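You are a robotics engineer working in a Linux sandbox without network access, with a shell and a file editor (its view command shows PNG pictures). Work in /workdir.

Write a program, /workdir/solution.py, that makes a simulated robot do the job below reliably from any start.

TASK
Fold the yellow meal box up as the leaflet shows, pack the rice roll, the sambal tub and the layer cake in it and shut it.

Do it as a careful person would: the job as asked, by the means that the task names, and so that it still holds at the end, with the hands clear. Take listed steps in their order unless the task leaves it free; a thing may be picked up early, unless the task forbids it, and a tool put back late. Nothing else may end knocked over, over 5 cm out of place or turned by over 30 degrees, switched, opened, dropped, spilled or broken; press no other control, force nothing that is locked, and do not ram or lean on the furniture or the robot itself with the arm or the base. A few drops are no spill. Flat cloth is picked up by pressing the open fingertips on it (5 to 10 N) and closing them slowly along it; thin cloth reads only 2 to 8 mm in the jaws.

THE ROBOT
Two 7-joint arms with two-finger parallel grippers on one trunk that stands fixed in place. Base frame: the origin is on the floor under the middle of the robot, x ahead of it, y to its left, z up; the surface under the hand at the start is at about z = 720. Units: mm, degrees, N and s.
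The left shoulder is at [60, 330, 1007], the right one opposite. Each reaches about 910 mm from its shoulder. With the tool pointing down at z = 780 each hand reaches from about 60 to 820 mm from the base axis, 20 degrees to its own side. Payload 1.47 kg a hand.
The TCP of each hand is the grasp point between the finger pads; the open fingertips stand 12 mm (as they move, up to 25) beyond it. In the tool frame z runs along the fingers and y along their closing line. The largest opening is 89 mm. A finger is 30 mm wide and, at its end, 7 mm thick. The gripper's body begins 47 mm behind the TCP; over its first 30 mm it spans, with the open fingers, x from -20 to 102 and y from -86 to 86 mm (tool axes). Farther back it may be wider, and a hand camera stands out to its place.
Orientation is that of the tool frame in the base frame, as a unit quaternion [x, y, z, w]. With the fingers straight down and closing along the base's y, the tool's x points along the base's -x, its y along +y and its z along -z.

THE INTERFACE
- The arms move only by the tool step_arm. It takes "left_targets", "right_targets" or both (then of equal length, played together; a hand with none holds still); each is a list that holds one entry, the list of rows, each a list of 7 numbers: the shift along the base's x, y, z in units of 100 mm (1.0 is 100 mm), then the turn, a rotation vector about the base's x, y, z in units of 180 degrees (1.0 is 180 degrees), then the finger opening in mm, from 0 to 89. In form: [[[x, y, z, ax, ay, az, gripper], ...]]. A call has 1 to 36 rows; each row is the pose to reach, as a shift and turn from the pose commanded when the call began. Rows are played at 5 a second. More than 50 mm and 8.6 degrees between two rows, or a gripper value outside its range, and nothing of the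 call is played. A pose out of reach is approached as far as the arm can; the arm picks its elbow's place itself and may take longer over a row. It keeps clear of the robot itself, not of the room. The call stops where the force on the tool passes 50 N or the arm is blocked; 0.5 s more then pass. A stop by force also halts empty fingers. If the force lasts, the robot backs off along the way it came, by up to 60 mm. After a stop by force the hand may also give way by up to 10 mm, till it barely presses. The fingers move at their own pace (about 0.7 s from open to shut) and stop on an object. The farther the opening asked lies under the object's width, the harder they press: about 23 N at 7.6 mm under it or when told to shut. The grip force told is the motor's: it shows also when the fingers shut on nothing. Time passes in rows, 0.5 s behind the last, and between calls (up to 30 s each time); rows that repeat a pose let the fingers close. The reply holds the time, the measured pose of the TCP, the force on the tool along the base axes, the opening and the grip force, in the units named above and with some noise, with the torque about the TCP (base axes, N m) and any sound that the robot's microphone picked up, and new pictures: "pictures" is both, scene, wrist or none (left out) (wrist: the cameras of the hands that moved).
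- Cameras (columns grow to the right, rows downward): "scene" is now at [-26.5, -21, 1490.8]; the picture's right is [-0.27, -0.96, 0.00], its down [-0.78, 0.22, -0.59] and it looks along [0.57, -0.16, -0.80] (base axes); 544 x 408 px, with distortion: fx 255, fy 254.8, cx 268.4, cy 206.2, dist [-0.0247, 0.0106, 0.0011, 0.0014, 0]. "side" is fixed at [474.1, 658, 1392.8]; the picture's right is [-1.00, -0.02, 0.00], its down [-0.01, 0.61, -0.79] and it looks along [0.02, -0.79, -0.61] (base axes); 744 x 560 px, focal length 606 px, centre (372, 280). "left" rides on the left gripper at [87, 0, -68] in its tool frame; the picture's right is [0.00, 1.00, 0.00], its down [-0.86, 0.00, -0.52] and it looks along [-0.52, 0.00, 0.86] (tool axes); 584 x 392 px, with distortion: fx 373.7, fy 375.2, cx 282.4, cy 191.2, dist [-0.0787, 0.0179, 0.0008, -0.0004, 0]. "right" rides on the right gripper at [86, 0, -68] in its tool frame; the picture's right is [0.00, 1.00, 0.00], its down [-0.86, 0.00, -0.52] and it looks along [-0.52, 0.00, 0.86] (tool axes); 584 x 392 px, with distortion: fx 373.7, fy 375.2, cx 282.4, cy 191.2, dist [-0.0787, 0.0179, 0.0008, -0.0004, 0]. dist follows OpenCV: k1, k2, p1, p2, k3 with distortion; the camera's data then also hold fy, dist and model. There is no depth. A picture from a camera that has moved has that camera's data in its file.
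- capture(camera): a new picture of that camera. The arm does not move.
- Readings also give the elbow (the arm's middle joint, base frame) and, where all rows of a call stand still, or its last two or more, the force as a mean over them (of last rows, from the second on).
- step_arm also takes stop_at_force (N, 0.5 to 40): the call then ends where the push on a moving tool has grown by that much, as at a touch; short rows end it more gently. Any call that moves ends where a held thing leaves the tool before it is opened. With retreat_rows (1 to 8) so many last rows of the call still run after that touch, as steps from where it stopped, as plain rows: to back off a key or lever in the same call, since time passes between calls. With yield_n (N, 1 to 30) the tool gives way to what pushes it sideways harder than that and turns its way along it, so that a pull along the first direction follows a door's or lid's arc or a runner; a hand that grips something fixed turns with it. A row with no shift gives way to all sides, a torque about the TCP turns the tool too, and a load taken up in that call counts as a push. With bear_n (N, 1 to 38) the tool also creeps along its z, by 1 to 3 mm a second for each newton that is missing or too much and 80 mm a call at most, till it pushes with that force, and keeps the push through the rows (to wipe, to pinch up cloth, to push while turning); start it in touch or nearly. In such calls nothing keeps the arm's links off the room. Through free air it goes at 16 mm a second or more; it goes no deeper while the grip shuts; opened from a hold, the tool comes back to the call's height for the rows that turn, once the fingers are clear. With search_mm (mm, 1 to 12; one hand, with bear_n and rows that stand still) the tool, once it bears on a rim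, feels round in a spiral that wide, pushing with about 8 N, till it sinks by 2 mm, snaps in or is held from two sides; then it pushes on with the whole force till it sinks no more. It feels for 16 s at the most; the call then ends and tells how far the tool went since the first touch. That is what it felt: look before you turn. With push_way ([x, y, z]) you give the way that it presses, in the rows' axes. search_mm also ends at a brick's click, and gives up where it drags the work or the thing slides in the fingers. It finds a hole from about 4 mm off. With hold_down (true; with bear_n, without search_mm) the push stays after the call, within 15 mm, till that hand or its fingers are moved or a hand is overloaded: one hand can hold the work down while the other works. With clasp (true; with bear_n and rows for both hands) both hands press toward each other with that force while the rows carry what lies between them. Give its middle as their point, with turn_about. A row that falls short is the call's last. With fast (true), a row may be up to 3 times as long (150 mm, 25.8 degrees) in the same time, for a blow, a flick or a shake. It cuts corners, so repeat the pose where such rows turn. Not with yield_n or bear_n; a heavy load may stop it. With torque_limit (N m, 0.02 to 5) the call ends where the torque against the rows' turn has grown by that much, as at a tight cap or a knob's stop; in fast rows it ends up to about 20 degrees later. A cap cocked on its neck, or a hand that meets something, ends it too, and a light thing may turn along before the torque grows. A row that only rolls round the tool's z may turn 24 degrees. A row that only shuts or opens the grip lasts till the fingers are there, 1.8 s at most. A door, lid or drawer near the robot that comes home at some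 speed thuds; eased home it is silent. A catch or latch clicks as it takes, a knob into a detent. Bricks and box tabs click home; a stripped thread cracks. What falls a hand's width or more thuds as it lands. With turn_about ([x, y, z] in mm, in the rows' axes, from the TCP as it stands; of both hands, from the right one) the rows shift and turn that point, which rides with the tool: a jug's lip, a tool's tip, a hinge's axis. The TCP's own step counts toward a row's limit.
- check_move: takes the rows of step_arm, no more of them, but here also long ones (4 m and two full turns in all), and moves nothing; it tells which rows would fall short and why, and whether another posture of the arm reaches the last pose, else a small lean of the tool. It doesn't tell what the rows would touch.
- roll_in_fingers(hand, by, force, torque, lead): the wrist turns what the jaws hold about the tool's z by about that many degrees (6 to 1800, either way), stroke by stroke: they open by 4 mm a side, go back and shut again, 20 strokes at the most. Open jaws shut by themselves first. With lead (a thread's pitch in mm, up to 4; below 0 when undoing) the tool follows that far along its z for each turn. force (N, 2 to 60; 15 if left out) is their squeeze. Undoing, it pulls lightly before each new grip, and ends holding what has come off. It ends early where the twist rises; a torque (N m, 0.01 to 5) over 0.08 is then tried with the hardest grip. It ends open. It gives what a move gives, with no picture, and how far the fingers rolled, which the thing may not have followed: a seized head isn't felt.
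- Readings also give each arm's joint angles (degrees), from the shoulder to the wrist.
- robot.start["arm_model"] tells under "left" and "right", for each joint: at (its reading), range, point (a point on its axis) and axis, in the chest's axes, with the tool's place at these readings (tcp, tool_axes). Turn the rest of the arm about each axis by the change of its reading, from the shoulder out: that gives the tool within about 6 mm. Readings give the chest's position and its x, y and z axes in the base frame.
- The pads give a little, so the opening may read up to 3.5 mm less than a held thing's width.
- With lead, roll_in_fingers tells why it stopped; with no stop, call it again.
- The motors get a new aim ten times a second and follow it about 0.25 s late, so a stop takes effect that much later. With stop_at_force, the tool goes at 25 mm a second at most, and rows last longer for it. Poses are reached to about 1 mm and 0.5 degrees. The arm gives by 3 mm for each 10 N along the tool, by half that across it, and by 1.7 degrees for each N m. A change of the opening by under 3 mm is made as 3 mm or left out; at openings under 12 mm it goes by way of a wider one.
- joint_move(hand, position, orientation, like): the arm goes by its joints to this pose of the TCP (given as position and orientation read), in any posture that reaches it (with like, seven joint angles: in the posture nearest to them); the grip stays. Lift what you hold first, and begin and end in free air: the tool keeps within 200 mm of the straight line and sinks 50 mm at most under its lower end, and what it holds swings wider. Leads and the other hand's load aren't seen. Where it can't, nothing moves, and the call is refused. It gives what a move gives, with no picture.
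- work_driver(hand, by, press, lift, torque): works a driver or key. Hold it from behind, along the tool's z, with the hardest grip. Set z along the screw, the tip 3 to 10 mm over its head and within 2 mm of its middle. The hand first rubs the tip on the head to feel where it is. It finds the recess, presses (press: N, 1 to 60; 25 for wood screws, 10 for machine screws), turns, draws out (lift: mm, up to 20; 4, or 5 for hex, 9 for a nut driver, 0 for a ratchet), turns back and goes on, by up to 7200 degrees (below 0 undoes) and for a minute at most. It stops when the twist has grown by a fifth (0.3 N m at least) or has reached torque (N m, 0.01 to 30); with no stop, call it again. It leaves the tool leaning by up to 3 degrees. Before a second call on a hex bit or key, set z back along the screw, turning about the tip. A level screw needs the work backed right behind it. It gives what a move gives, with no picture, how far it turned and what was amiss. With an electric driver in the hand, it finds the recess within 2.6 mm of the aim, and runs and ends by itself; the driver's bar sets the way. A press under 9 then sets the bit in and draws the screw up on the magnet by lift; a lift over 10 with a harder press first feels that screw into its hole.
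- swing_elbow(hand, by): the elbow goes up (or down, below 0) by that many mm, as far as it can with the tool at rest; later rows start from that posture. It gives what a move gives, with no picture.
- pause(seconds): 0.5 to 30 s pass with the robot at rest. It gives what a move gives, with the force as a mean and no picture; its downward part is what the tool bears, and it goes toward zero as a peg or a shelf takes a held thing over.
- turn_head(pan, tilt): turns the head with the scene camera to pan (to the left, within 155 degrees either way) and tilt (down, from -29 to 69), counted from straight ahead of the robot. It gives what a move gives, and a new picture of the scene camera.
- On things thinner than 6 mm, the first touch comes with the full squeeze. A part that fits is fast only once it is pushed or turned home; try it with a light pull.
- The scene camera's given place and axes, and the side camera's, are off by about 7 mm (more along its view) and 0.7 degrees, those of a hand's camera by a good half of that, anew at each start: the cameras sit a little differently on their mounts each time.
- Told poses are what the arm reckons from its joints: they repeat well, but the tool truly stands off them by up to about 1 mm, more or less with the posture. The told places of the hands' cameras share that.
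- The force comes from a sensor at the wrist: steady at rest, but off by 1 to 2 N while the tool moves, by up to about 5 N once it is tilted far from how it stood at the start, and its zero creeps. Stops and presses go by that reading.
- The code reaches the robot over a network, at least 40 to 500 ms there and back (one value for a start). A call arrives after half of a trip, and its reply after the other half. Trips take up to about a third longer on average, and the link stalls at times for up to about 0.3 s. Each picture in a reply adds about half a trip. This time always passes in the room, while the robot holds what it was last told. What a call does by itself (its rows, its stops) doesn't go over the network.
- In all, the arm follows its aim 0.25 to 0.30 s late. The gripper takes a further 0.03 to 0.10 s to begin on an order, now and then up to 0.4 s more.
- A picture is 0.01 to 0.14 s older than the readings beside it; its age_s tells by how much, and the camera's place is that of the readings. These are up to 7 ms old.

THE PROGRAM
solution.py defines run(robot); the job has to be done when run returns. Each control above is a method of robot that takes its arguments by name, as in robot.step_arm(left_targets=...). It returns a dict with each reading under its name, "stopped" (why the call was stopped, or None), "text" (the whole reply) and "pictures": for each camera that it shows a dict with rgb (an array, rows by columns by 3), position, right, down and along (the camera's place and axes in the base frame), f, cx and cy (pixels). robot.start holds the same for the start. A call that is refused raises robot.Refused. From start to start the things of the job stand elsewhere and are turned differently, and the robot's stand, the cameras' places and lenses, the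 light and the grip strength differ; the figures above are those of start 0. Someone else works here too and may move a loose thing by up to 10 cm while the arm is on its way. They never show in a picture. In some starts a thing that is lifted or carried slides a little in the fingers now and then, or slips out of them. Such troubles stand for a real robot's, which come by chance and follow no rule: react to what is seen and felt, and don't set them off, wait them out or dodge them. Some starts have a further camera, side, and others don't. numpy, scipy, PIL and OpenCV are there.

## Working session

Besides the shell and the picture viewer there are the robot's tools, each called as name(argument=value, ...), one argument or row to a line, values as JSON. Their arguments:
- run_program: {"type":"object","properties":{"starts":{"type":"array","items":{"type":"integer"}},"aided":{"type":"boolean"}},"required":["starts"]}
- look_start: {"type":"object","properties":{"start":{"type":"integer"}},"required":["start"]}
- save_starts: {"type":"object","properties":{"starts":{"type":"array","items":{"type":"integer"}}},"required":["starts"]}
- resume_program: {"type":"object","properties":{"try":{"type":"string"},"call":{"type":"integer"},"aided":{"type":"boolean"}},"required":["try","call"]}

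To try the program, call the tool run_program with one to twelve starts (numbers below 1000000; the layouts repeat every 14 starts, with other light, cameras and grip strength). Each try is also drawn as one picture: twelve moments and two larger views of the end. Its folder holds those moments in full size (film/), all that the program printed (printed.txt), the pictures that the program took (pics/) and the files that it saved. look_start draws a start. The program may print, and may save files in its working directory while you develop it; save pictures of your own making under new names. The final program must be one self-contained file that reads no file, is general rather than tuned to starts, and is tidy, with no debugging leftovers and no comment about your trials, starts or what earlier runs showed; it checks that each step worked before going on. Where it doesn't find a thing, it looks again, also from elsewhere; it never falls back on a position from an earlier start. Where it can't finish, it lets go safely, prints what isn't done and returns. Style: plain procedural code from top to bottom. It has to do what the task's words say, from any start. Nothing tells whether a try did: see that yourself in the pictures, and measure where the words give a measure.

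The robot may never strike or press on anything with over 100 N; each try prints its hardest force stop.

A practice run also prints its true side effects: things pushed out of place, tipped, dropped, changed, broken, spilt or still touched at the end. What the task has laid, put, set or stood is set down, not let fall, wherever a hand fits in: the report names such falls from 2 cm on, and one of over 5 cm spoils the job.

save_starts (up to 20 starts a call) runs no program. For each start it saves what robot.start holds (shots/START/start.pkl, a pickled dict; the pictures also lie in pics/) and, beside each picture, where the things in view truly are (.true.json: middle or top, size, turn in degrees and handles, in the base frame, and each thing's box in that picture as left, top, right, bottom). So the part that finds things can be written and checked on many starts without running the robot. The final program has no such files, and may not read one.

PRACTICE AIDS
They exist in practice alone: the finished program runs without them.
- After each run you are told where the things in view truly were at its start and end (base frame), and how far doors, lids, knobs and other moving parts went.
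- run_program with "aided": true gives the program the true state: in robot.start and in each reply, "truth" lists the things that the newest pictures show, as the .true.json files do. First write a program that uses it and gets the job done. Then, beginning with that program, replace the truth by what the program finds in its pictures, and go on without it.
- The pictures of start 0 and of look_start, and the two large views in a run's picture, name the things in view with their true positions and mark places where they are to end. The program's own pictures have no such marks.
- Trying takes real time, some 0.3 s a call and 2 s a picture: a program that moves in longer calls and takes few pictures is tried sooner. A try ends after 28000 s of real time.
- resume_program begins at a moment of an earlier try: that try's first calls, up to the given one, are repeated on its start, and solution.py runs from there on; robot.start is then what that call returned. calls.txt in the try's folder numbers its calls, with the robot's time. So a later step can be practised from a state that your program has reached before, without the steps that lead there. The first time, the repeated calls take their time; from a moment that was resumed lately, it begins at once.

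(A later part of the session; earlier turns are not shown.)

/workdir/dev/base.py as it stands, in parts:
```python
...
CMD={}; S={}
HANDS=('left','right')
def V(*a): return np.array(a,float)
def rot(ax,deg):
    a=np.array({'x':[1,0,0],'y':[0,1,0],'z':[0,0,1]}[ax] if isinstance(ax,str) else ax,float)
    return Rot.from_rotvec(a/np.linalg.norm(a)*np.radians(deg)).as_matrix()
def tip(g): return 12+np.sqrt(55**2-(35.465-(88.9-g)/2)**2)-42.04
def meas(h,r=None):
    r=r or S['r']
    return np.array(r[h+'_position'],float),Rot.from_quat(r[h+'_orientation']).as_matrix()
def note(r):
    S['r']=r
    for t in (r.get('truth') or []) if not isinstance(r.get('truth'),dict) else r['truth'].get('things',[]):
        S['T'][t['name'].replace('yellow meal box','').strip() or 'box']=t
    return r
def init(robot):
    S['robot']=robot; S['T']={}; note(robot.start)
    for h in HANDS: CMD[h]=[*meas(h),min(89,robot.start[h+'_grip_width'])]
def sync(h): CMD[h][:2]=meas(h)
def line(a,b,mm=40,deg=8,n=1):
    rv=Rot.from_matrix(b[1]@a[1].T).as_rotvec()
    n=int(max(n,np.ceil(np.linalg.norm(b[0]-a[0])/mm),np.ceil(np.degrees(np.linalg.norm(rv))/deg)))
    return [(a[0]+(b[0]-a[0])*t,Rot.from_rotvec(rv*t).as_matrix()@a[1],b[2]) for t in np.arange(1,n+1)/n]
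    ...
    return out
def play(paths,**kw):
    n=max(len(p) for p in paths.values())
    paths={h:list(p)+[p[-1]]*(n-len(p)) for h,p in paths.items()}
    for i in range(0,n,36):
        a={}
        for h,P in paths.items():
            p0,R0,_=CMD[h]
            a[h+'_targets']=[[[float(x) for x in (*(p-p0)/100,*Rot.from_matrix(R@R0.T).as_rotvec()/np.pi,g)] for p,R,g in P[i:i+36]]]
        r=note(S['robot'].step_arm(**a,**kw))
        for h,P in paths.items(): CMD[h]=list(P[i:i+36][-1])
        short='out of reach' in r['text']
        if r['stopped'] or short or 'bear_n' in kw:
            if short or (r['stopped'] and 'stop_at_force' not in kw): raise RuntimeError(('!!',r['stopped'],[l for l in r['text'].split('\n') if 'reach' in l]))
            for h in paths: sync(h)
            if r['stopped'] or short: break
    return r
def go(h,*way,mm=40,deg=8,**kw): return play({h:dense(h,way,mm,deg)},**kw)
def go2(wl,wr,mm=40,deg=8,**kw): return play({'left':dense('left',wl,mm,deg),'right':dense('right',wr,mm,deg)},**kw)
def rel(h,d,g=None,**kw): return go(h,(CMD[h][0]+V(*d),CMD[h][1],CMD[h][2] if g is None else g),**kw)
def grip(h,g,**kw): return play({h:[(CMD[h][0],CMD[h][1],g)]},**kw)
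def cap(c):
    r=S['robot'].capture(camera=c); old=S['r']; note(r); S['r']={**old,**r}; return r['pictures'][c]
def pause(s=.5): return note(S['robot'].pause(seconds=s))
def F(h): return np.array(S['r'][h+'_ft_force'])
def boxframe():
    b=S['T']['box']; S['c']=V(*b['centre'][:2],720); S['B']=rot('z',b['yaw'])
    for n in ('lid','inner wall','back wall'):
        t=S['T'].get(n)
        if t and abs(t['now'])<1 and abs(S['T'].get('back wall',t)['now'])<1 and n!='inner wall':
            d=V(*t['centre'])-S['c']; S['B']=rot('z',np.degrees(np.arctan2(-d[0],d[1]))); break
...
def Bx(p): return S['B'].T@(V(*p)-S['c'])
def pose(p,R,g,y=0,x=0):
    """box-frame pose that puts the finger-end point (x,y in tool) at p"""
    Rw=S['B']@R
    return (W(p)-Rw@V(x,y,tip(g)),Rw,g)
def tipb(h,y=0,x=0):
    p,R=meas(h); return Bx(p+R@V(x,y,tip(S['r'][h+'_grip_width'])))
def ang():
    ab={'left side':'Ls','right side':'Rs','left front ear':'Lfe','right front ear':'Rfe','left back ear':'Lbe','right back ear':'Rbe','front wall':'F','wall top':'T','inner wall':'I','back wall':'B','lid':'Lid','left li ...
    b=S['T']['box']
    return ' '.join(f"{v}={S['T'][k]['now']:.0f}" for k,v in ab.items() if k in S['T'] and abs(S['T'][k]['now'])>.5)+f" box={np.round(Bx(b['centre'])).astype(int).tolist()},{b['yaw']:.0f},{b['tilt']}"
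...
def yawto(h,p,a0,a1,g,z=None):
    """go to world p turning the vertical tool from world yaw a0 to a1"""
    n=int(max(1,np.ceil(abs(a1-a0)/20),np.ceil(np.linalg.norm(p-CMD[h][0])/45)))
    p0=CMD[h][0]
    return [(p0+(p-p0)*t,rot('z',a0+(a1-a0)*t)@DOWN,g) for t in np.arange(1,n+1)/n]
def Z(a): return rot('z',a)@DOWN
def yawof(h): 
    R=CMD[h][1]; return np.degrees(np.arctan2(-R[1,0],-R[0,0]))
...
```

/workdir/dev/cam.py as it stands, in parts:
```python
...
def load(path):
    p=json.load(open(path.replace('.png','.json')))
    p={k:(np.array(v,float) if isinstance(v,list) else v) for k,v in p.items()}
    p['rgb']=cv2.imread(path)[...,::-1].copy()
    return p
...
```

run_program(
  starts=[3],
  aided=true,
)

```text
start 3: the program crashed; ended at 48 s after 26 calls; force stops 1, the hardest at 50 N; side effects: meal box left side is still touched; picture: runs/023_start3/film.png
truly, at the start (base frame, mm): yellow meal box middle [544.0, -16.0, 721.0], turned 5.0 degrees; rice roll middle [539.0, -304.0, 738.0], turned 25.0 degrees; yellow meal box inside top [544.0, -14.0, 723.0], turned 5.0 degrees; sambal tub middle [571.0, -372.0, 738.0], turned 25.0 degrees; layer cake middle [603.0, -440.0, 738.0], turned 25.0 degrees; yellow meal box left side middle [424.0, -26.0, 721.0], turned to -0.0 degrees (shut 90.0, open 0.0); yellow meal box back wall middle [535.0, 89.0, 721.0], turned to -0.0 degrees (shut 90.0, open 0.0); yellow meal box front wall middle [553.0, -122.0, 721.0], turned to -0.0 degrees (shut 90.0, open 0.0); yellow meal box left back ear middle [416.0, 76.0, 721.0], turned to 0.0 degrees (shut 90.0, open 0.0); yellow meal box left front ear middle [433.0, -129.0, 721.0], turned to -0.0 degrees (shut 90.0, open 0.0);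 yellow meal box wall top middle [556.0, -154.0, 721.0], turned to -0.0 degrees (shut 90.0, open 0.0); yellow meal box right side middle [665.0, -6.0, 721.0], turned to -0.0 degrees (shut 90.0, open 0.0); yellow meal box inner wall middle [559.0, -186.0, 721.0], turned to -0.0 degrees (shut 90.0, open 0.0); yellow meal box right back ear middle [656.0, 96.0, 721.0], turned to 0.0 degrees (shut 90.0, open 0.0); yellow meal box right front ear middle [673.0, -108.0, 721.0], turned to -0.0 degrees (shut 90.0, open 0.0); yellow meal box lid middle [527.0, 189.0, 721.0], turned to 0.0 degrees (shut 90.0, open 0.0)
truly, at the end (base frame, mm): yellow meal box middle [545.0, -16.0, 722.0], turned 5.0 degrees; rice roll middle [539.0, -304.0, 738.0], turned 25.0 degrees; yellow meal box inside top [545.0, -14.0, 723.0], turned 5.0 degrees; sambal tub middle [571.0, -372.0, 738.0], turned 25.0 degrees; layer cake middle [603.0, -440.0, 738.0], turned 25.0 degrees; yellow meal box left side middle [425.0, -26.0, 721.0], turned to -0.0 degrees (shut 90.0, open 0.0); yellow meal box left back ear middle [416.0, 76.0, 722.0], turned to 1.3 degrees (shut 90.0, open 0.0); yellow meal box left front ear middle [434.0, -129.0, 722.0], turned to 0.0 degrees (shut 90.0, open 0.0); yellow meal box back wall middle [536.0, 89.0, 722.0], turned to 0.0 degrees (shut 90.0, open 0.0); yellow meal box left lid wing middle [418.0, 183.0, 722.0], turned to 0.0 degrees (shut 90.0, open 0.0); yellow meal box front wall middle [554.0, -121.0, 722.0], turned to 0.0 degrees (shut 90.0, open 0.0); yellow meal box lid middle [527.0, 189.0, 721.0], turned to -0.0 degrees (shut 90.0, open 0.0); yellow meal box wall top middle [557.0, -154.0, 722.0], turned to -0.0 degrees (shut 90.0, open 0.0); yellow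 meal box inner wall middle [559.0, -186.0, 722.0], turned to -0.0 degrees (shut 90.0, open 0.0); yellow meal box right side middle [665.0, -6.0, 722.0], turned to 0.0 degrees (shut 90.0, open 0.0); yellow meal box right back ear middle [656.0, 96.0, 722.0], turned to 0.0 degrees (shut 90.0, open 0.0)
truly, parts that move: yellow meal box left side turns from 90 (shut) to 0 (open) degrees: -0 at the start, -0.1 to -0 on the way, -0 at the end; yellow meal box back wall turns from 90 (shut) to 0 (open) degrees: -0 at the start, -0 to -0 on the way, 0 at the end; yellow meal box front wall turns from 90 (shut) to 0 (open) degrees: -0 at the start, -0 to -0 on the way, 0 at the end; yellow meal box left back ear turns from 90 (shut) to 0 (open) degrees: 0 at the start, 0 to 1.3 on the way, 1.3 at the end; yellow meal box left front ear turns from 90 (shut) to 0 (open) degrees: -0 at the start, -0 to -0 on the way, 0 at the end; yellow meal box wall top turns from 90 (shut) to 0 (open) degrees: -0 at the start, -0 to -0 on the way, -0 at the end; yellow meal box right side turns from 90 (shut) to 0 (open) degrees: -0 at the start, -0 to -0 on the way, 0 at the end; yellow meal box inner wall turns from 90 (shut) to 0 (open) degrees: -0 at the start, -0 to -0 on the way, -0 at the end
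Traceback (most recent call last):
  File "solution.py", line 113, in run
    for x,y,R in ((370,280,Z(90)),(720,200,Z(90)),(400,0,rot('x',-25)@Z(90)),(560,20,Z(0))): probe('left',x,y,R)
                                                                                             ~~~~~^^^^^^^^^^^^^^
  File "solution.py", line 110, in probe
    go(h,*[pose(V(x,y,z)+a*u+b*w,R,0)]*4,mm=5); rec(h)
    ~~^^^^^^^^^^^^^^^^^^^^^^^^^^^^^^^^^^^^^^^^
  File "solution.py", line 47, in go
    def go(h,*way,mm=40,deg=8,**kw): return play({h:dense(h,way,mm,deg)},**kw)
                                            ~~~~^^^^^^^^^^^^^^^^^^^^^^^^^^^^^^
  File "solution.py", line 43, in play
    if short or (r['stopped'] and 'stop_at_force' not in kw): raise RuntimeError(('!!',r['stopped'],[l for l in r['text'].split('\n') if 'reach' in l]))
                                                              ^^^^^^^^^^^^^^^^^^^^^^^^^^^^^^^^^^^^^^^^^^^^^^^^^^^^^^^^^^^^^^^^^^^^^^^^^^^^^^^^^^^^^^^^^^
RuntimeError: ('!!', 'stopped in row 5 (left hand): the force on the tool passed its limit at 50 N (the readings are from after the stop); the commanded pose is now the measured one', [])
```

```bash
cd /workdir && cat > dev/fit.py <<'E'
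import json,pickle,sys,glob,numpy as np
sys.path.insert(0,'dev'); from kin import *
from scipy.optimize import nnls
from scipy.spatial.transform import Rotation as Rot
M=pickle.load(open('shots/3/start.pkl','rb'))['arm_model']
D=[d for f in sys.argv[1:] for d in json.load(open(f))]
A=[];b=[];rows=[]
for d in D:
    p,T,J,_=fk(M[d['h']],d['q']); w=np.r_[d['f'],np.array(d['t'])*1000]
    dx=np.array(d['p'])-d['cmd']; dr=Rot.from_matrix(np.array(d['R'])@np.array(d['Rc']).T).as_rotvec()
    tau=J.T@w; z=T[:,2]; f=w[:3]
    cols=[J[:,i]*tau[i]*1e-6 for i in range(7)]+[np.r_[z*(z@f),0,0,0],np.r_[f-z*(z@f),0,0,0],np.r_[0,0,0,w[3:]*1e-6]]
    Wt=np.array([1,1,1,100,100,100])
    A.append(np.array(cols).T*Wt[:,None]); b.append(np.r_[dx,dr]*Wt); rows.append((d,p))
x,_=nnls(np.vstack(A),np.concatenate(b)); print(x.round(3))
for a,bb,(d,p) in zip(A,b,rows): print(d['h'][0],np.round(d['p']),np.round(p-d['p'],1),d['f'],bb.round(1),(bb-a@x).round(1))
E
python3 dev/fit.py runs/023*/comp.json
```

```text
[ 0.369  1.046  2.119  0.797  0.     3.987 28.1    0.269  0.137 18.223]
l [369. 280. 758.] [ 0.1  0.1 -0.3] [0.2, -0.1, 0.2] [-0.7  0.2  0.1 -0.1 -0.1 -0.6] [-0.8  0.2 -0.  -0.2 -0.2 -0.6]
l [369. 280. 744.] [-0.2  0.2 -0.4] [-5.5, 1.2, 17.7] [ 0.6 -0.2  6.  -0.  -0.3 -0.6] [ 0.1 -0.3 -0.1 -0.  -0.4 -0.5]
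l [368. 280. 744.] [ 0.5  0.1 -0.3] [-8.4, 1.5, 37.4] [ 3.4 -0.7 13.9 -0.1 -0.7 -0.6] [-0.1 -0.2 -0.1 -0.1  0.1 -0.5]
l [368. 280. 744.] [ 0.3  0.1 -0.4] [-2.2, -0.1, 33.6] [ 7.1 -1.3 14.  -0.1 -1.6 -0.6] [-0.  -0.  -0.2  0.   0.3 -0.4]
l [368. 280. 744.] [ 0.4 -0.5 -0.1] [-6.2, 14.5, 37.4] [ 4.1  4.2 13.9  0.1 -1.  -0.3] [-0.4 -0.2 -0.2  0.  -0.  -0.2]
l [369. 280. 744.] [ 0.1  0.7 -0.7] [-10.6, -10.8, 37.3] [ 2.7 -5.6 13.9 -0.3 -0.6 -0.3] [ 0.2 -0.5  0.   0.   0.1 -0.4]
l [369. 280. 744.] [ 0.8 -0.  -0.2] [-14.8, 4.2, 41.4] [-0.2 -0.1 13.9  0.   0.3 -0.3] [-0.1 -0.8  0.   0.1  0.   0. ]
l [721. 200. 758.] [-0.3 -0.2  0.2] [0.3, 0.0, 0.2] [ 0.6 -0.2  0.2  0.3 -0.  -0.3] [ 0.4 -0.2 -0.1  0.3 -0.  -0.3]
l [719. 200. 744.] [ 0.3 -0.3 -0.1] [-3.6, 0.9, 9.1] [ 0.8 -0.4  5.9 -0.  -0.3 -0.3] [-0.4 -0.2 -0.7  0.1  0.  -0.3]
l [719. 200. 744.] [ 0.2 -0.3 -0.5] [-4.6, 1.2, 18.0] [ 3.5 -1.  13.9 -0.  -1.1 -0.3] [-0.3 -0.3 -0.1  0.2  0.  -0.2]
l [718. 200. 744.] [ 0.2 -0.4 -0.3] [2.2, -0.3, 14.7] [ 7.2 -1.7 14.  -0.1 -2.1 -0.1] [ 0.5 -0.4  0.   0.3  0.  -0.1]
l [719. 200. 744.] [ 0.4 -0.1  0.1] [-3.5, 5.8, 17.6] [ 4.5  3.8 13.9  0.1 -1.3 -0.3] [-0.3 -0.3  0.2  0.  -0.  -0.1]
l [719. 200. 744.] [ 0.3 -0.  -0.6] [-7.5, -3.1, 18.8] [ 2.6 -5.8 13.9 -0.1 -0.7 -0.3] [ 0.7 -0.5  0.   0.4 -0.  -0.4]
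l [720. 200. 744.] [ 0.8  0.  -0.4] [-12.0, 2.9, 21.3] [ 0.6 -0.2 13.8 -0.  -0.3 -0.3] [-0.1 -0.3 -0.1  0.1 -0.2 -0.2]
l [400.  10. 756.] [-0.7 -0.4 -0.6] [-0.1, 0.1, 0.3] [ 0.2 -0.  -0.3  0.   0.1  0.4] [ 0.2 -0.1 -0.4  0.   0.1  0.4]
l [400.  10. 750.] [ 0.5  0.3 -0.7] [-6.7, 5.1, 31.4] [ 1.4 -1.4 14.5 -0.  -0.8  0.2] [-0.1  0.4  0.7  0.2  0.   0.4]
```

```bash
cd /workdir && cat >> dev/base.py <<'E'
CJ=np.array([.37,1.05,2.1,.8,.5,4.,28.])*1e-6; CT=(.27,.137,18e-6)
def jac(h):
    M=S['robot'].start['arm_model'][h]; R=np.eye(3);t=np.zeros(3);pts=[];ax=[]
    for a0,p,a,qi in zip(M['at'],M['point'],M['axis'],S['r'][h+'_joint angles']):
        p=R@V(*p)+t;a=R@V(*a);pts.append(p);ax.append(a)
        Q=rot(a,qi-a0);R=Q@R;t=Q@(t-p)+p
    tcp=R@V(*M['tcp'])+t
    return np.array([np.r_[np.cross(a,tcp-p),a] for p,a in zip(pts,ax)]).T
def load(h,ps,f,x=0,y=0):
    """aim that ends at pose ps while the finger point (x,y) pushes with box-frame force f"""
    p,R,g=ps; f=-S['B']@V(*f); w=np.r_[f,np.cross(R@V(x,y,tip(g)),f)]; J=jac(h); z=R[:,2]
    d=J@(CJ*(J.T@w))+np.r_[CT[1]*f+(CT[0]-CT[1])*z*(z@f),CT[2]*w[3:]]
    return (p-d[:3],Rot.from_rotvec(-d[3:]).as_matrix()@R,g)
def rec():
    for h in HANDS:
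        r=S['r']; p,R=meas(h)
        if np.linalg.norm(F(h))>4: S.setdefault('D',[]).append(dict(h=h,q=r[h+'_joint angles'],cmd=CMD[h][0].tolist(),Rc=CMD[h][1].tolist(),p=p.tolist(),R=R.tolist(),f=r[h+'_ft_force'],t=r[h+'_torque']))
    json.dump(S.get('D',[]),open('comp.json','w'))
E
cat > dev/e7.py <<'E'
def run(robot):
    init(robot); boxframe(); h='left'
    go2(yawto('left',V(480,100,900),0,90,0),yawto('right',V(350,-420,950),0,40,0))
    s=1
    for g,tx,ty,N in ((0,0,0,8),(0,0,0,3),(40,0,0,8),(88,0,0,8),(0,0,4,8),(0,0,25,8),(88,0,4,8),(88,0,25,8),(0,10,0,8),(0,35,0,8)):
        boxframe(); R=Z(90)@rot('y',ty)@rot('x',tx); 
        low=min(((R@V(x,y,0))[2],x,y) for x in (-15,15) for y in (-g/2-6.5,g/2+6.5)); x,y=(low[1] if ty else 0),(low[2] if tx else 0)
        P=lambda Y,z: pose((0,Y,z),R,g,x=x,y=y)
        go(h,P(0,40),P(0,40),P(0,40),P(0,10))
        L=lambda Y,fy=0: load(h,P(Y,3),(0,fy,-N),x,y)
        go(h,L(0),L(0),L(0),mm=4); f0=S['B'].T@F(h); rec()
        go(h,L(s*40),mm=5); f1=S['B'].T@F(h); t=tipb(h,y,x); rec()
        go(h,P(s*40,40),pictures='scene')
        print((g,tx,ty,N),f0.round(1),f1.round(1),t.round(1),Bx(S['T']['box']['centre']).round(0)); s=-s
E
cat dev/base.py dev/e7.py > solution.py
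```

```text
(no output)
```

run_program(
  starts=[3],
  aided=true,
)

```text
start 3: the program crashed; ended at 36 s after 16 calls; force stops 0; side effects: meal box is still touched; picture: runs/024_start3/film.png
truly, at the start (base frame, mm): yellow meal box middle [544.0, -16.0, 721.0], turned 5.0 degrees; rice roll middle [539.0, -304.0, 738.0], turned 25.0 degrees; yellow meal box inside top [544.0, -14.0, 723.0], turned 5.0 degrees; sambal tub middle [571.0, -372.0, 738.0], turned 25.0 degrees; layer cake middle [603.0, -440.0, 738.0], turned 25.0 degrees; yellow meal box left side middle [424.0, -26.0, 721.0], turned to -0.0 degrees (shut 90.0, open 0.0); yellow meal box back wall middle [535.0, 89.0, 721.0], turned to -0.0 degrees (shut 90.0, open 0.0); yellow meal box front wall middle [553.0, -122.0, 721.0], turned to -0.0 degrees (shut 90.0, open 0.0); yellow meal box left back ear middle [416.0, 76.0, 721.0], turned to 0.0 degrees (shut 90.0, open 0.0); yellow meal box left front ear middle [433.0, -129.0, 721.0], turned to -0.0 degrees (shut 90.0, open 0.0); yellow meal box wall top middle [556.0, -154.0, 721.0], turned to -0.0 degrees (shut 90.0, open 0.0); yellow meal box right side middle [665.0, -6.0, 721.0], turned to -0.0 degrees (shut 90.0, open 0.0); yellow meal box inner wall middle [559.0, -186.0, 721.0], turned to -0.0 degrees (shut 90.0, open 0.0); yellow meal box right back ear middle [656.0, 96.0, 721.0], turned to 0.0 degrees (shut 90.0, open 0.0); yellow meal box right front ear middle [673.0, -108.0, 721.0], turned to -0.0 degrees (shut 90.0, open 0.0); yellow meal box lid middle [527.0, 189.0, 721.0], turned to 0.0 degrees (shut 90.0, open 0.0)
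truly, at the end (base frame, mm): yellow meal box middle [545.0, 14.0, 721.0], turned 5.0 degrees; rice roll middle [539.0, -304.0, 738.0], turned 25.0 degrees; yellow meal box inside top [545.0, 15.0, 723.0], turned 5.0 degrees; sambal tub middle [571.0, -372.0, 738.0], turned 25.0 degrees; layer cake middle [603.0, -440.0, 738.0], turned 25.0 degrees; yellow meal box front wall middle [554.0, -92.0, 722.0], turned to 0.0 degrees (shut 90.0, open 0.0); yellow meal box back wall middle [537.0, 119.0, 721.0], turned to 0.0 degrees (shut 90.0, open 0.0); yellow meal box left side middle [425.0, 4.0, 722.0], turned to 0.0 degrees (shut 90.0, open 0.0); yellow meal box right side middle [666.0, 24.0, 722.0], turned to 0.0 degrees (shut 90.0, open 0.0); yellow meal box wall top middle [557.0, -124.0, 722.0], turned to -0.0 degrees (shut 90.0, open 0.0); yellow meal box left front ear middle [434.0, -99.0, 722.0], turned to 0.0 degrees (shut 90.0, open 0.0); yellow meal box right front ear middle [674.0, -79.0, 722.0], turned to 0.0 degrees (shut 90.0, open 0.0); yellow meal box left back ear middle [417.0, 106.0, 722.0], turned to 0.0 degrees (shut 90.0, open 0.0); yellow meal box right back ear middle [657.0, 126.0, 722.0], turned to 0.0 degrees (shut 90.0, open 0.0); yellow meal box inner wall middle [560.0, -156.0, 722.0], turned to -0.0 degrees (shut 90.0, open 0.0); yellow meal box lid middle [528.0, 219.0, 721.0], turned to -0.0 degrees (shut 90.0, open 0.0)
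truly, parts that move: yellow meal box left side turns from 90 (shut) to 0 (open) degrees: -0 at the start, -0 to -0 on the way, 0 at the end; yellow meal box back wall turns from 90 (shut) to 0 (open) degrees: -0 at the start, -0 to -0 on the way, 0 at the end; yellow meal box front wall turns from 90 (shut) to 0 (open) degrees: -0 at the start, -0 to -0 on the way, 0 at the end; yellow meal box left back ear turns from 90 (shut) to 0 (open) degrees: 0 at the start, 0 to 0 on the way, 0 at the end; yellow meal box left front ear turns from 90 (shut) to 0 (open) degrees: -0 at the start, -0 to -0 on the way, 0 at the end; yellow meal box wall top turns from 90 (shut) to 0 (open) degrees: -0 at the start, -0 to -0 on the way, -0 at the end; yellow meal box right side turns from 90 (shut) to 0 (open) degrees: -0 at the start, -0 to -0 on the way, 0 at the end; yellow meal box inner wall turns from 90 (shut) to 0 (open) degrees: -0 at the start, -0 to -0 on the way, -0 at the end
(0, 0, 0, 8) [-2.   2.6  9.6] [-0.5 -3.   7.1] [-1.3 37.9  2.9] [ 1. 29.  2.]
(0, 0, 0, 3) [-0.5 -1.1  2.9] [-0.1  1.3  2.9] [ -0.7 -39.3   2.9] [ -1. -19.   2.]
(40, 0, 0, 8) [-0.7  0.5  8.9] [ 0.3 -3.1  7.1] [-0.5 37.7  2.8] [ 1. 33.  2.]
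Traceback (most recent call last):
  File "solution.py", line 129, in run
    go(h,L(s*40),mm=5); f1=S['B'].T@F(h); t=tipb(h,y,x); rec()
    ~~^^^^^^^^^^^^^^^^
  File "solution.py", line 47, in go
    def go(h,*way,mm=40,deg=8,**kw): return play({h:dense(h,way,mm,deg)},**kw)
                                            ~~~~^^^^^^^^^^^^^^^^^^^^^^^^^^^^^^
  File "solution.py", line 43, in play
    if short or (r['stopped'] and 'stop_at_force' not in kw): raise RuntimeError(('!!',r['stopped'],[l for l in r['text'].split('\n') if 'reach' in l]))
                                                              ^^^^^^^^^^^^^^^^^^^^^^^^^^^^^^^^^^^^^^^^^^^^^^^^^^^^^^^^^^^^^^^^^^^^^^^^^^^^^^^^^^^^^^^^^^
RuntimeError: ('!!', 'stopped in row 4 (left hand): the held thing left the tool; the commanded pose is now the measured one', [])
```

```bash
cd /workdir && python3 - <<'E'
s=open('dev/base.py').read()
a=s.index('def play('); b=s.index('def go(')
s=s[:a]+'''def play(paths,**kw):
    import re
    n=max(len(p) for p in paths.values())
    paths={h:list(p)+[p[-1]]*(n-len(p)) for h,p in paths.items()}
    i=0; redo=False
    while i<n:
        a={}; part={h:P[i:i+36] for h,P in paths.items()}
        if redo: part={h:line(CMD[h],P[i],n=4)+P[i+1:i+24] for h,P in paths.items()}; m=min(n,i+24)-i; m0=len(next(iter(part.values())))-m
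        else: m=min(n,i+36)-i; m0=0
        for h,P in part.items():
            p0,R0,_=CMD[h]
            a[h+'_targets']=[[[float(x) for x in (*(p-p0)/100,*Rot.from_matrix(R@R0.T).as_rotvec()/np.pi,g)] for p,R,g in P]]
        r=note(S['robot'].step_arm(**a,**kw))
        for h,P in part.items(): CMD[h]=list(P[-1])
        short='out of reach' in r['text']
        if r['stopped'] and 'held thing left' in r['stopped']:
            print('  [',r['stopped'][:60],']')
            for h in paths: sync(h)
            i+=max(0,int(re.search(r'row (\\d+)',r['stopped'])[1])-1-m0); redo=True; continue
        redo=False; i+=m
        if r['stopped'] or short or 'bear_n' in kw:
            if short or (r['stopped'] and 'stop_at_force' not in kw): raise RuntimeError(('!!',r['stopped'],[l for l in r['text'].split('\\n') if 'reach' in l]))
            for h in paths: sync(h)
            if r['stopped'] or short: break
    return r
'''+s[b:]
open('dev/base.py','w').write(s)
s=open('dev/e7.py').read()
s=s.replace("((0,0,0,8),(0,0,0,3),(40,0,0,8),(88,0,0,8),","((0,0,0,16),(88,0,0,16),")
open('dev/e7.py','w').write(s)
E
cat dev/base.py dev/e7.py > solution.py
```

```text
(no output)
```

run_program(
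  starts=[3],
  aided=true,
)

```text
start 3: the program ran to its end; ended at 75 s after 35 calls; force stops 0; side effects: none; picture: runs/025_start3/film.png
truly, at the start (base frame, mm): yellow meal box middle [544.0, -16.0, 721.0], turned 5.0 degrees; rice roll middle [539.0, -304.0, 738.0], turned 25.0 degrees; yellow meal box inside top [544.0, -14.0, 723.0], turned 5.0 degrees; sambal tub middle [571.0, -372.0, 738.0], turned 25.0 degrees; layer cake middle [603.0, -440.0, 738.0], turned 25.0 degrees; yellow meal box left side middle [424.0, -26.0, 721.0], turned to -0.0 degrees (shut 90.0, open 0.0); yellow meal box back wall middle [535.0, 89.0, 721.0], turned to -0.0 degrees (shut 90.0, open 0.0); yellow meal box front wall middle [553.0, -122.0, 721.0], turned to -0.0 degrees (shut 90.0, open 0.0); yellow meal box left back ear middle [416.0, 76.0, 721.0], turned to 0.0 degrees (shut 90.0, open 0.0); yellow meal box left front ear middle [433.0, -129.0, 721.0], turned to -0.0 degrees (shut 90.0, open 0.0); yellow meal box wall top middle [556.0, -154.0, 721.0], turned to -0.0 degrees (shut 90.0, open 0.0); yellow meal box right side middle [665.0, -6.0, 721.0], turned to -0.0 degrees (shut 90.0, open 0.0); yellow meal box inner wall middle [559.0, -186.0, 721.0], turned to -0.0 degrees (shut 90.0, open 0.0); yellow meal box right back ear middle [656.0, 96.0, 721.0], turned to 0.0 degrees (shut 90.0, open 0.0); yellow meal box right front ear middle [673.0, -108.0, 721.0], turned to -0.0 degrees (shut 90.0, open 0.0); yellow meal box lid middle [527.0, 189.0, 721.0], turned to 0.0 degrees (shut 90.0, open 0.0)
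truly, at the end (base frame, mm): yellow meal box middle [553.0, -18.0, 722.0], turned 5.0 degrees; rice roll middle [539.0, -304.0, 738.0], turned 25.0 degrees; yellow meal box inside top [553.0, -17.0, 723.0], turned 5.0 degrees; sambal tub middle [571.0, -372.0, 738.0], turned 25.0 degrees; layer cake middle [603.0, -440.0, 738.0], turned 25.0 degrees; yellow meal box front wall middle [562.0, -124.0, 722.0], turned to 0.0 degrees (shut 90.0, open 0.0); yellow meal box left side middle [433.0, -29.0, 722.0], turned to 0.0 degrees (shut 90.0, open 0.0); yellow meal box back wall middle [544.0, 87.0, 722.0], turned to -0.0 degrees (shut 90.0, open 0.0); yellow meal box wall top middle [565.0, -156.0, 722.0], turned to -0.0 degrees (shut 90.0, open 0.0); yellow meal box right side middle [673.0, -8.0, 722.0], turned to 0.0 degrees (shut 90.0, open 0.0); yellow meal box left front ear middle [442.0, -131.0, 722.0], turned to 0.0 degrees (shut 90.0, open 0.0); yellow meal box left back ear middle [424.0, 74.0, 722.0], turned to 0.0 degrees (shut 90.0, open 0.0); yellow meal box inner wall middle [568.0, -188.0, 722.0], turned to -0.0 degrees (shut 90.0, open 0.0); yellow meal box right front ear middle [682.0, -110.0, 722.0], turned to 0.0 degrees (shut 90.0, open 0.0); yellow meal box right back ear middle [664.0, 94.0, 722.0], turned to 0.0 degrees (shut 90.0, open 0.0); yellow meal box lid middle [536.0, 187.0, 721.0], turned to 0.0 degrees (shut 90.0, open 0.0)
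truly, parts that move: yellow meal box left side turns from 90 (shut) to 0 (open) degrees: -0 at the start, -0 to -0 on the way, 0 at the end; yellow meal box back wall turns from 90 (shut) to 0 (open) degrees: -0 at the start, -0 to -0 on the way, -0 at the end; yellow meal box front wall turns from 90 (shut) to 0 (open) degrees: -0 at the start, -0 to -0 on the way, 0 at the end; yellow meal box left back ear turns from 90 (shut) to 0 (open) degrees: 0 at the start, 0 to 0 on the way, 0 at the end; yellow meal box left front ear turns from 90 (shut) to 0 (open) degrees: -0 at the start, -0 to -0 on the way, 0 at the end; yellow meal box wall top turns from 90 (shut) to 0 (open) degrees: -0 at the start, -0 to -0 on the way, -0 at the end; yellow meal box right side turns from 90 (shut) to 0 (open) degrees: -0 at the start, -0 to -0 on the way, 0 at the end; yellow meal box inner wall turns from 90 (shut) to 0 (open) degrees: -0 at the start, -0 to -0 on the way, -0 at the end
(0, 0, 0, 16) [-2.   2.1 17.3] [-0.2 -5.9 14.8] [-1.9 35.3  2.8] [-0. 31.  2.]
  [ stopped in row 2 (left hand): the held thing left the tool;  ]
(88, 0, 0, 16) [-2.2  2.7 17. ] [ 0.6  4.4 11.6] [ -0.  -35.1   0.2] [  0. -33.   2.]
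(0, 0, 4, 8) [-1.2  0.8  9.3] [ 0.2 -2.6  7.5] [-0.7 38.2  2.6] [ 1. 29.  2.]
(0, 0, 25, 8) [-2.   1.7  8.8] [0.7 3.9 9.4] [  2.1 -35.7   2.6] [  4. -30.   2.]
  [ stopped in row 2 (left hand): the held thing left the tool;  ]
(88, 0, 4, 8) [-0.  -0.2  7.9] [ 0.2 -2.9  6. ] [-1.  39.1  2.6] [-0. 34.  2.]
(88, 0, 25, 8) [ 0.7 -0.5  7.5] [0.1 3.1 8.1] [  0.4 -36.9   1.9] [  1. -33.   2.]
(0, 10, 0, 8) [-1.7  1.   7.5] [-1.3 -1.9  8.3] [-1.7 38.3  2. ] [ 1. 31.  2.]
(0, 35, 0, 8) [-0.4  1.   6.5] [0.8 2.9 5.6] [  0.3 -37.5   1. ] [  3. -31.   2.]
```

```bash
cd /workdir
python3 - <<'E'
s=open('dev/base.py').read()
a=s.index('def yawof('); b=s.index('CJ=')
s=s[:a]+s[b:]+'''
def split(h,R):
    ax=np.cross([0,0,-1],R[:,2]); n=np.linalg.norm(ax); t=ax/max(n,1e-9)*np.arctan2(n,-R[2,2])
    Q=Rot.from_rotvec(-t).as_matrix()@R; a=np.degrees(np.arctan2(-Q[1,0],-Q[0,0])); lo=-45 if h=='left' else -5
    return t,(a-lo)%360+lo
def swing(h,a,b):
    (t0,a0),(t1,a1)=split(h,a[1]),split(h,b[1])
    tilted=np.linalg.norm(t0)+np.linalg.norm(t1)>.02
    n=int(max(1,np.ceil(np.linalg.norm(b[0]-a[0])/45),np.ceil((abs(a1-a0)+np.degrees(np.linalg.norm(t1-t0)))/(8 if tilted else 8))))
    return [(a[0]+(b[0]-a[0])*t,Rot.from_rotvec(t0+(t1-t0)*t).as_matrix()@Z(a0+(a1-a0)*t),b[2]) for t in np.arange(1,n+1)/n]
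def route(h,b,z=115):
    a=CMD[h]; z=720+z
    up=(V(*a[0][:2],max(a[0][2],z)),a[1],a[2]); over=(V(*b[0][:2],max(b[0][2],z)),b[1],b[2])
    return line(a,up)+swing(h,up,over)+line(over,b)
def travel(z=115,**t): return play({h:route(h,b,z) for h,b in t.items()})
def byaw(): return np.degrees(np.arctan2(S['B'][1,0],S['B'][0,0]))
def look():
    cap('scene'); boxframe()
def drag(c1,a1):
    for it in range(4):
        boxframe(); c0=S['c'].copy(); a0=byaw(); d=V(*c1,720)-c0
        print('box',c0.round(),round(a0,1))
        if np.linalg.norm(d)<15 and abs(a1-a0)<3: return
        pts={'left':(0,240),'right':(0,-165)}
        def at(z): return {h:pose((*pts[h],z),Z(90),0) for h in HANDS}
        def pr(): return {h:load(h,p,(0,0,-10)) for h,p in at(3).items()}
        travel(z=60 if it else 200,**at(12))
        a=pr(); go2([a['left']]*2,[a['right']]*2,mm=5)
        P={h:[] for h in HANDS}; n=int(max(np.linalg.norm(d)/20,abs(a1-a0)/5))+2
        for t in np.linspace(0,1.15,n):
            S['c']=c0+d*t; S['B']=rot('z',a0+(a1-a0)*t)
            for h,p in pr().items(): P[h].append(p)
        for h,p in at(40).items(): P[h]+=[P[h][-1],p]
        play(P,pictures='scene')
def hold(h,p,yaw,N=25,z=115):
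    travel(z=z,**{h:pose((*p,10),Z(yaw),0)}); S['hold']=(h,p,yaw,N)
    go(h,*[load(h,pose((*p,3),Z(yaw),0),(0,0,-N))]*2,mm=5)
def frame(H,u):
    """returns P(s,z,tilt,g): narrow side of the fingers facing a panel hinged at H that lies along u"""
    u=V(*u,0); k=np.cross([0,0,1],u); a=np.degrees(np.arctan2(-u[1],-u[0]))
    return lambda s,z,t=0,g=0: pose(V(*H,z)+u*s,rot(k,t)@Z(a),g,x=-15)
def lg(t,h,x=-15,y=0): print(t,tipb(h,y,x).round(1).tolist(),(S['B'].T@F(h)).round(1).tolist(),ang())
def crack(h,H,u,L,N=16,A=30,M=4):
    P=frame(H,u); u=V(*u,0); hh,hp,hy,hN=S['hold']
    travel(**{h:P(L+8,8)})
    go(h,*[load(h,P(L+6,0),(0,0,-3),-15)]*2,load(h,P(L+1,0),(0,0,-3),-15),mm=4); lg('touch',h); z0=tipb(h,0,-15)[2]
    HP=lambda n: load(hh,pose((*hp,3),Z(hy),0),u*n*.45-V(0,0,hN))
    play({h:[load(h,P(L,z0),-u*n-V(0,0,2),-15) for n in (2,N/2,N,N)],hh:[HP(n) for n in (2,N/2,N,N)]}); lg('load',h)
    def at(a):
        c,s=np.cos(np.radians(a)),np.sin(np.radians(a)); e=u*c+V(0,0,s); n=V(0,0,c)-u*s
        return load(h,P(L*c+1.5*s,z0+L*s+1.5*(1-c)),-e*N+n*M*min(1,a/12),-15)
    play({h:[at(a) for a in np.linspace(A/5,A,5)]}); lg('up',h); rec()
    c,s=np.cos(np.radians(A)),np.sin(np.radians(A))
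    play({h:[at(A*.7),P(L-3,L*s*.4),P(L+6,L*s*.3),P(L+8,2)],hh:[HP(n) for n in (N,N/2,0,0)]}); lg('rest',h)
def over(h,H,u,L,A=135,r=44):
    P=frame(H,u); U=V(*u,0); path=[P(L+8,2),P(L+1,2)]
    for a,n,drop in ((10,4,10),(16,8,13),(23,9,14),(30,9,15),(40,7,18),(50,5,22),(62,4,24),(75,4,24)):
        c,s=np.cos(np.radians(a)),np.sin(np.radians(a))
        path.append(load(h,P(L*c+1.5*s,max(2,1.5+L*s-drop)),-U*n+V(0,0,1),-15))
    go(h,*path,mm=6); lg('75',h)
    def arc(a):
        t=max(0,min(15,(a-90)*.5)); c,s=np.cos(np.radians(a)),np.sin(np.radians(a))
        return load(h,P(r*c+1.5*s,1.5+r*s-1.5*c,t),(-U*s+V(0,0,c))*4,-15)
    go(h,*[arc(a) for a in np.arange(90,A+1,7.5)],mm=8); lg('over',h)
    go(h,*[arc(a) for a in np.arange(A,89,-15)],P(25,r),P(40,r+20),mm=15); lg('free',h)
def ear(h,sx,sy,yaw,gend=16):
    """finger A (inner one) pushes the ear round, then the jaws close over ear and side"""
    R=Z(yaw); yA=-sx*np.sign(R[0,1])
    def P(i,o,g,z=24): return pose((sx*(91.5-i),sy*(73.3+o),z),R,g,y=yA*g/2)
    g=72
    travel(**{h:P(-32,52,g)})
    go(h,P(-5,50,g),P(20,44,g),P(36,30,g),P(42,15,g),mm=8); lg('ear90',h,0,yA*g/2)
    go(h,P(42,0,g),P(36,-14,g),P(30,-22,g),mm=8); lg('ear130',h,0,yA*g/2)
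    for g in (45,30,22,gend):
        go(h,*[P(g-3,-32,g)]*2); lg(('g',S['r'][h+'_grip_width'],S['r'][h+'_grip_force']),h,0,yA*g/2)
    g=60
    go(h,P(30,-32,g),P(30,-32,g),P(38,-32,g),P(38,-32,g,50),P(38,-32,g,95),mm=12); lg('free',h)
'''
open('dev/base.py','w').write(s)
E
cat > dev/e8.py <<'E'
def run(robot):
    init(robot); drag((520,30),-15)
    hold('right',(55,0),180,28)
    crack('left',(-91.5,0),(-1,0),58.5); over('left',(-91.5,0),(-1,0),58.5)
    travel(right=pose((170,0,100),Z(180),0)); boxframe()
    hold('left',(-50,0),0,28)
    crack('right',(91.5,0),(1,0),58.5); over('right',(91.5,0),(1,0),58.5)
    travel(right=pose((120,-130,100),Z(90),0),left=pose((0,100,100),Z(270),0)); boxframe(); cap('side')
    hold('left',(0,100),270,15)
    ear('right',1,-1,90); cap('side')
    ear('right',-1,-1,90); cap('side')
E
cat dev/base.py dev/e8.py > solution.py
```

```text
(no output)
```

run_program(
  starts=[3],
  aided=true,
)

```text
start 3: the program crashed; ended at 79 s after 30 calls; force stops 1, the hardest at 50 N; side effects: meal box back is still touched; meal box right front ear is still touched; picture: runs/026_start3/film.png
truly, at the start (base frame, mm): yellow meal box middle [544.0, -16.0, 721.0], turned 5.0 degrees; rice roll middle [539.0, -304.0, 738.0], turned 25.0 degrees; yellow meal box inside top [544.0, -14.0, 723.0], turned 5.0 degrees; sambal tub middle [571.0, -372.0, 738.0], turned 25.0 degrees; layer cake middle [603.0, -440.0, 738.0], turned 25.0 degrees; yellow meal box left side middle [424.0, -26.0, 721.0], turned to -0.0 degrees (shut 90.0, open 0.0); yellow meal box back wall middle [535.0, 89.0, 721.0], turned to -0.0 degrees (shut 90.0, open 0.0); yellow meal box front wall middle [553.0, -122.0, 721.0], turned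 to -0.0 degrees (shut 90.0, open 0.0); yellow meal box left back ear middle [416.0, 76.0, 721.0], turned to 0.0 degrees (shut 90.0, open 0.0); yellow meal box left front ear middle [433.0, -129.0, 721.0], turned to -0.0 degrees (shut 90.0, open 0.0); yellow meal box wall top middle [556.0, -154.0, 721.0], turned to -0.0 degrees (shut 90.0, open 0.0); yellow meal box right side middle [665.0, -6.0, 721.0], turned to -0.0 degrees (shut 90.0, open 0.0); yellow meal box inner wall middle [559.0, -186.0, 721.0], turned to -0.0 degrees (shut 90.0, open 0.0); yellow meal box right back ear middle [656.0, 96.0, 721.0], turned to 0.0 degrees (shut 90.0, open 0.0); yellow meal box right front ear middle [673.0, -108.0, 721.0], turned to -0.0 degrees (shut 90.0, open 0.0); yellow meal box lid middle [527.0, 189.0, 721.0], turned to 0.0 degrees (shut 90.0, open 0.0)
truly, at the end (base frame, mm): yellow meal box middle [527.0, 22.0, 721.0], turned -13.0 degrees; rice roll middle [539.0, -304.0, 738.0], turned 25.0 degrees; yellow meal box inside top [527.0, 24.0, 723.0], turned -13.0 degrees; sambal tub middle [571.0, -372.0, 738.0], turned 25.0 degrees; layer cake middle [603.0, -440.0, 738.0], turned 25.0 degrees; yellow meal box back wall middle [550.0, 126.0, 721.0], turned to -0.0 degrees (shut 90.0, open 0.0); yellow meal box right front ear middle [605.0, -101.0, 748.0], turned to -1.5 degrees (shut 90.0, open 0.0); yellow meal box left back ear middle [449.0, 145.0, 748.0], turned to 0.0 degrees (shut 90.0, open 0.0); yellow meal box right back ear middle [650.0, 100.0, 748.0], turned to -1.1 degrees (shut 90.0, open 0.0); yellow meal box lid middle [572.0, 224.0, 721.0], turned to 0.0 degrees (shut 90.0, open 0.0); yellow meal box right side middle [627.0, 0.0, 748.0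], turned to 67.2 degrees (shut 90.0, open 0.0); yellow meal box left side middle [426.0, 45.0, 748.0], turned to 66.3 degrees (shut 90.0, open 0.0); yellow meal box left lid wing middle [467.0, 251.0, 722.0], turned to 0.1 degrees (shut 90.0, open 0.0); yellow meal box right lid wing middle [680.0, 203.0, 722.0], turned to 0.1 degrees (shut 90.0, open 0.0); yellow meal box wall top middle [496.0, -112.0, 722.0], turned to -0.1 degrees (shut 90.0, open 0.0); yellow meal box front wall middle [503.0, -81.0, 722.0], turned to 0.1 degrees (shut 90.0, open 0.0)
truly, parts that move: yellow meal box left side turns from 90 (shut) to 0 (open) degrees: -0 at the start, -0 to 130.5 on the way, 66.3 at the end; yellow meal box back wall turns from 90 (shut) to 0 (open) degrees: -0 at the start, -0 to -0 on the way, -0 at the end; yellow meal box front wall turns from 90 (shut) to 0 (open) degrees: -0 at the start, -0 to 0.1 on the way, 0.1 at the end; yellow meal box left back ear turns from 90 (shut) to 0 (open) degrees: 0 at the start, 0 to 0 on the way, 0 at the end; yellow meal box left front ear turns from 90 (shut) to 0 (open) degrees: -0 at the start, -0 to -0 on the way, 0 at the end; yellow meal box wall top turns from 90 (shut) to 0 (open) degrees: -0 at the start, -0.1 to -0 on the way, -0.1 at the end; yellow meal box right side turns from 90 (shut) to 0 (open) degrees: -0 at the start, -0 to 135.7 on the way, 67.2 at the end; yellow meal box inner wall turns from 90 (shut) to 0 (open) degrees: -0 at the start, -0 to 0.1 on the way, 0.1 at the end
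box [544. -16. 720.] 4.7
box [527.  27. 720.] -12.0
touch [-152.4, -0.2, -0.1] [-3.4, -0.3, 6.9]  box=[0, 0, 1],-12,0
load [-149.3, 0.7, -0.0] [-15.8, 1.2, 4.0]  box=[0, 0, 1],-12,0
up [-142.4, 0.3, 28.3] [-16.3, 1.6, 4.7] Ls=29 box=[0, 0, 1],-12,0
rest [-157.4, 0.0, 2.0] [-0.0, 0.1, 0.2] Ls=11 box=[0, 0, 1],-12,0
75 [-106.4, -0.8, 35.7] [-3.0, -0.6, 1.2] Ls=70 box=[5, -1, 1],-12,0
over [-58.9, 0.2, 35.4] [-1.3, 0.5, 3.0] Ls=130 box=[5, -1, 1],-12,0
free [-130.7, 0.2, 64.1] [0.5, 0.1, 0.5] Ls=66 box=[5, -1, 1],-12,0
touch [153.4, -0.3, 1.7] [2.6, 0.4, 4.1] Ls=66 box=[0, 0, 1],-13,0
load [150.0, -0.2, 1.7] [13.5, 1.8, 2.2] Ls=66 box=[0, 0, 1],-13,0
up [142.5, -0.5, 30.3] [14.5, 3.9, 3.5] Ls=66 Rs=30 box=[0, 0, 1],-13,0
rest [157.1, -0.2, 2.0] [-0.1, 0.1, 0.0] Ls=66 Rs=10 box=[0, 0, 1],-13,0
75 [108.1, -0.2, 36.0] [3.6, 0.2, 1.3] Ls=66 Rs=75 box=[0, -1, 1],-13,0
over [61.8, -0.1, 34.1] [5.3, -0.1, 2.7] Ls=66 Rs=136 Rfe=-2 Rbe=-2 box=[0, -1, 1],-13,0
free [129.9, 0.4, 64.1] [-0.1, -0.0, -0.2] Ls=66 Rs=70 Rfe=-1 Rbe=-1 box=[0, -1, 1],-13,0
Traceback (most recent call last):
  File "solution.py", line 197, in run
    ear('right',1,-1,90); cap('side')
    ~~~^^^^^^^^^^^^^^^^^
  File "solution.py", line 181, in ear
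    travel(**{h:P(-32,52,g)})
    ~~~~~~^^^^^^^^^^^^^^^^^^^
  File "solution.py", line 125, in travel
    def travel(z=115,**t): return play({h:route(h,b,z) for h,b in t.items()})
                                  ~~~~^^^^^^^^^^^^^^^^^^^^^^^^^^^^^^^^^^^^^^^
  File "solution.py", line 52, in play
    if short or (r['stopped'] and 'stop_at_force' not in kw): raise RuntimeError(('!!',r['stopped'],[l for l in r['text'].split('\n') if 'reach' in l]))
                                                              ^^^^^^^^^^^^^^^^^^^^^^^^^^^^^^^^^^^^^^^^^^^^^^^^^^^^^^^^^^^^^^^^^^^^^^^^^^^^^^^^^^^^^^^^^^
RuntimeError: ('!!', 'stopped in row 4 (right hand): the force on the tool passed its limit at 50 N (the readings are from after the stop); the commanded pose is now the measured one', [])
```

```bash
cd /workdir && cut -c1-110 runs/026_start3/calls.txt | tail -22; cat > dev/e9.py <<'E'
def run(robot):
    init(robot); print('arm_model' in robot.start); look(); h='right'
    hold('left',(-50,0),0,20)
    P=frame((91.5,0),(1,0)); U=V(1,0,0); r=44
    def arc(a):
        t=max(0,min(15,(a-90)*.5)); c,s=np.cos(np.radians(a)),np.sin(np.radians(a))
        return load(h,P(r*c+1.5*s,1.5+r*s-1.5*c,t),(-U*s+V(0,0,c))*4,-15)
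    travel(right=P(40,40))
    for A,T in ((135,3),(135,10),(135,30),(150,.5),(150,10)):
        go(h,P(10,44),*[arc(a) for a in np.arange(90,A+1,7.5)],mm=8); lg('over',h); pause(T); lg(T,h)
        go(h,*[arc(a) for a in np.arange(A,89,-15)],P(25,r),P(40,40),mm=15); pause(3); lg('  free',h)
    pause(30); lg('  free',h)
E
cat dev/base.py dev/e9.py > solution.py
```

```text
9 26.0 s step_arm
10 27.7 s step_arm
11 32.1 s step_arm
12 34.8 s step_arm
13 37.2 s step_arm
14 39.5 s step_arm
15 42.5 s step_arm
16 44.7 s step_arm
17 46.7 s step_arm
18 48.8 s step_arm
19 50.4 s step_arm
20 52.2 s step_arm
21 53.9 s step_arm
22 58.3 s step_arm
23 61.0 s step_arm
24 63.4 s step_arm
25 71.5 s step_arm
26 72.9 s step_arm
27 73.1 s capture
28 75.1 s step_arm
29 77.0 s step_arm
30 78.8 s step_arm
```

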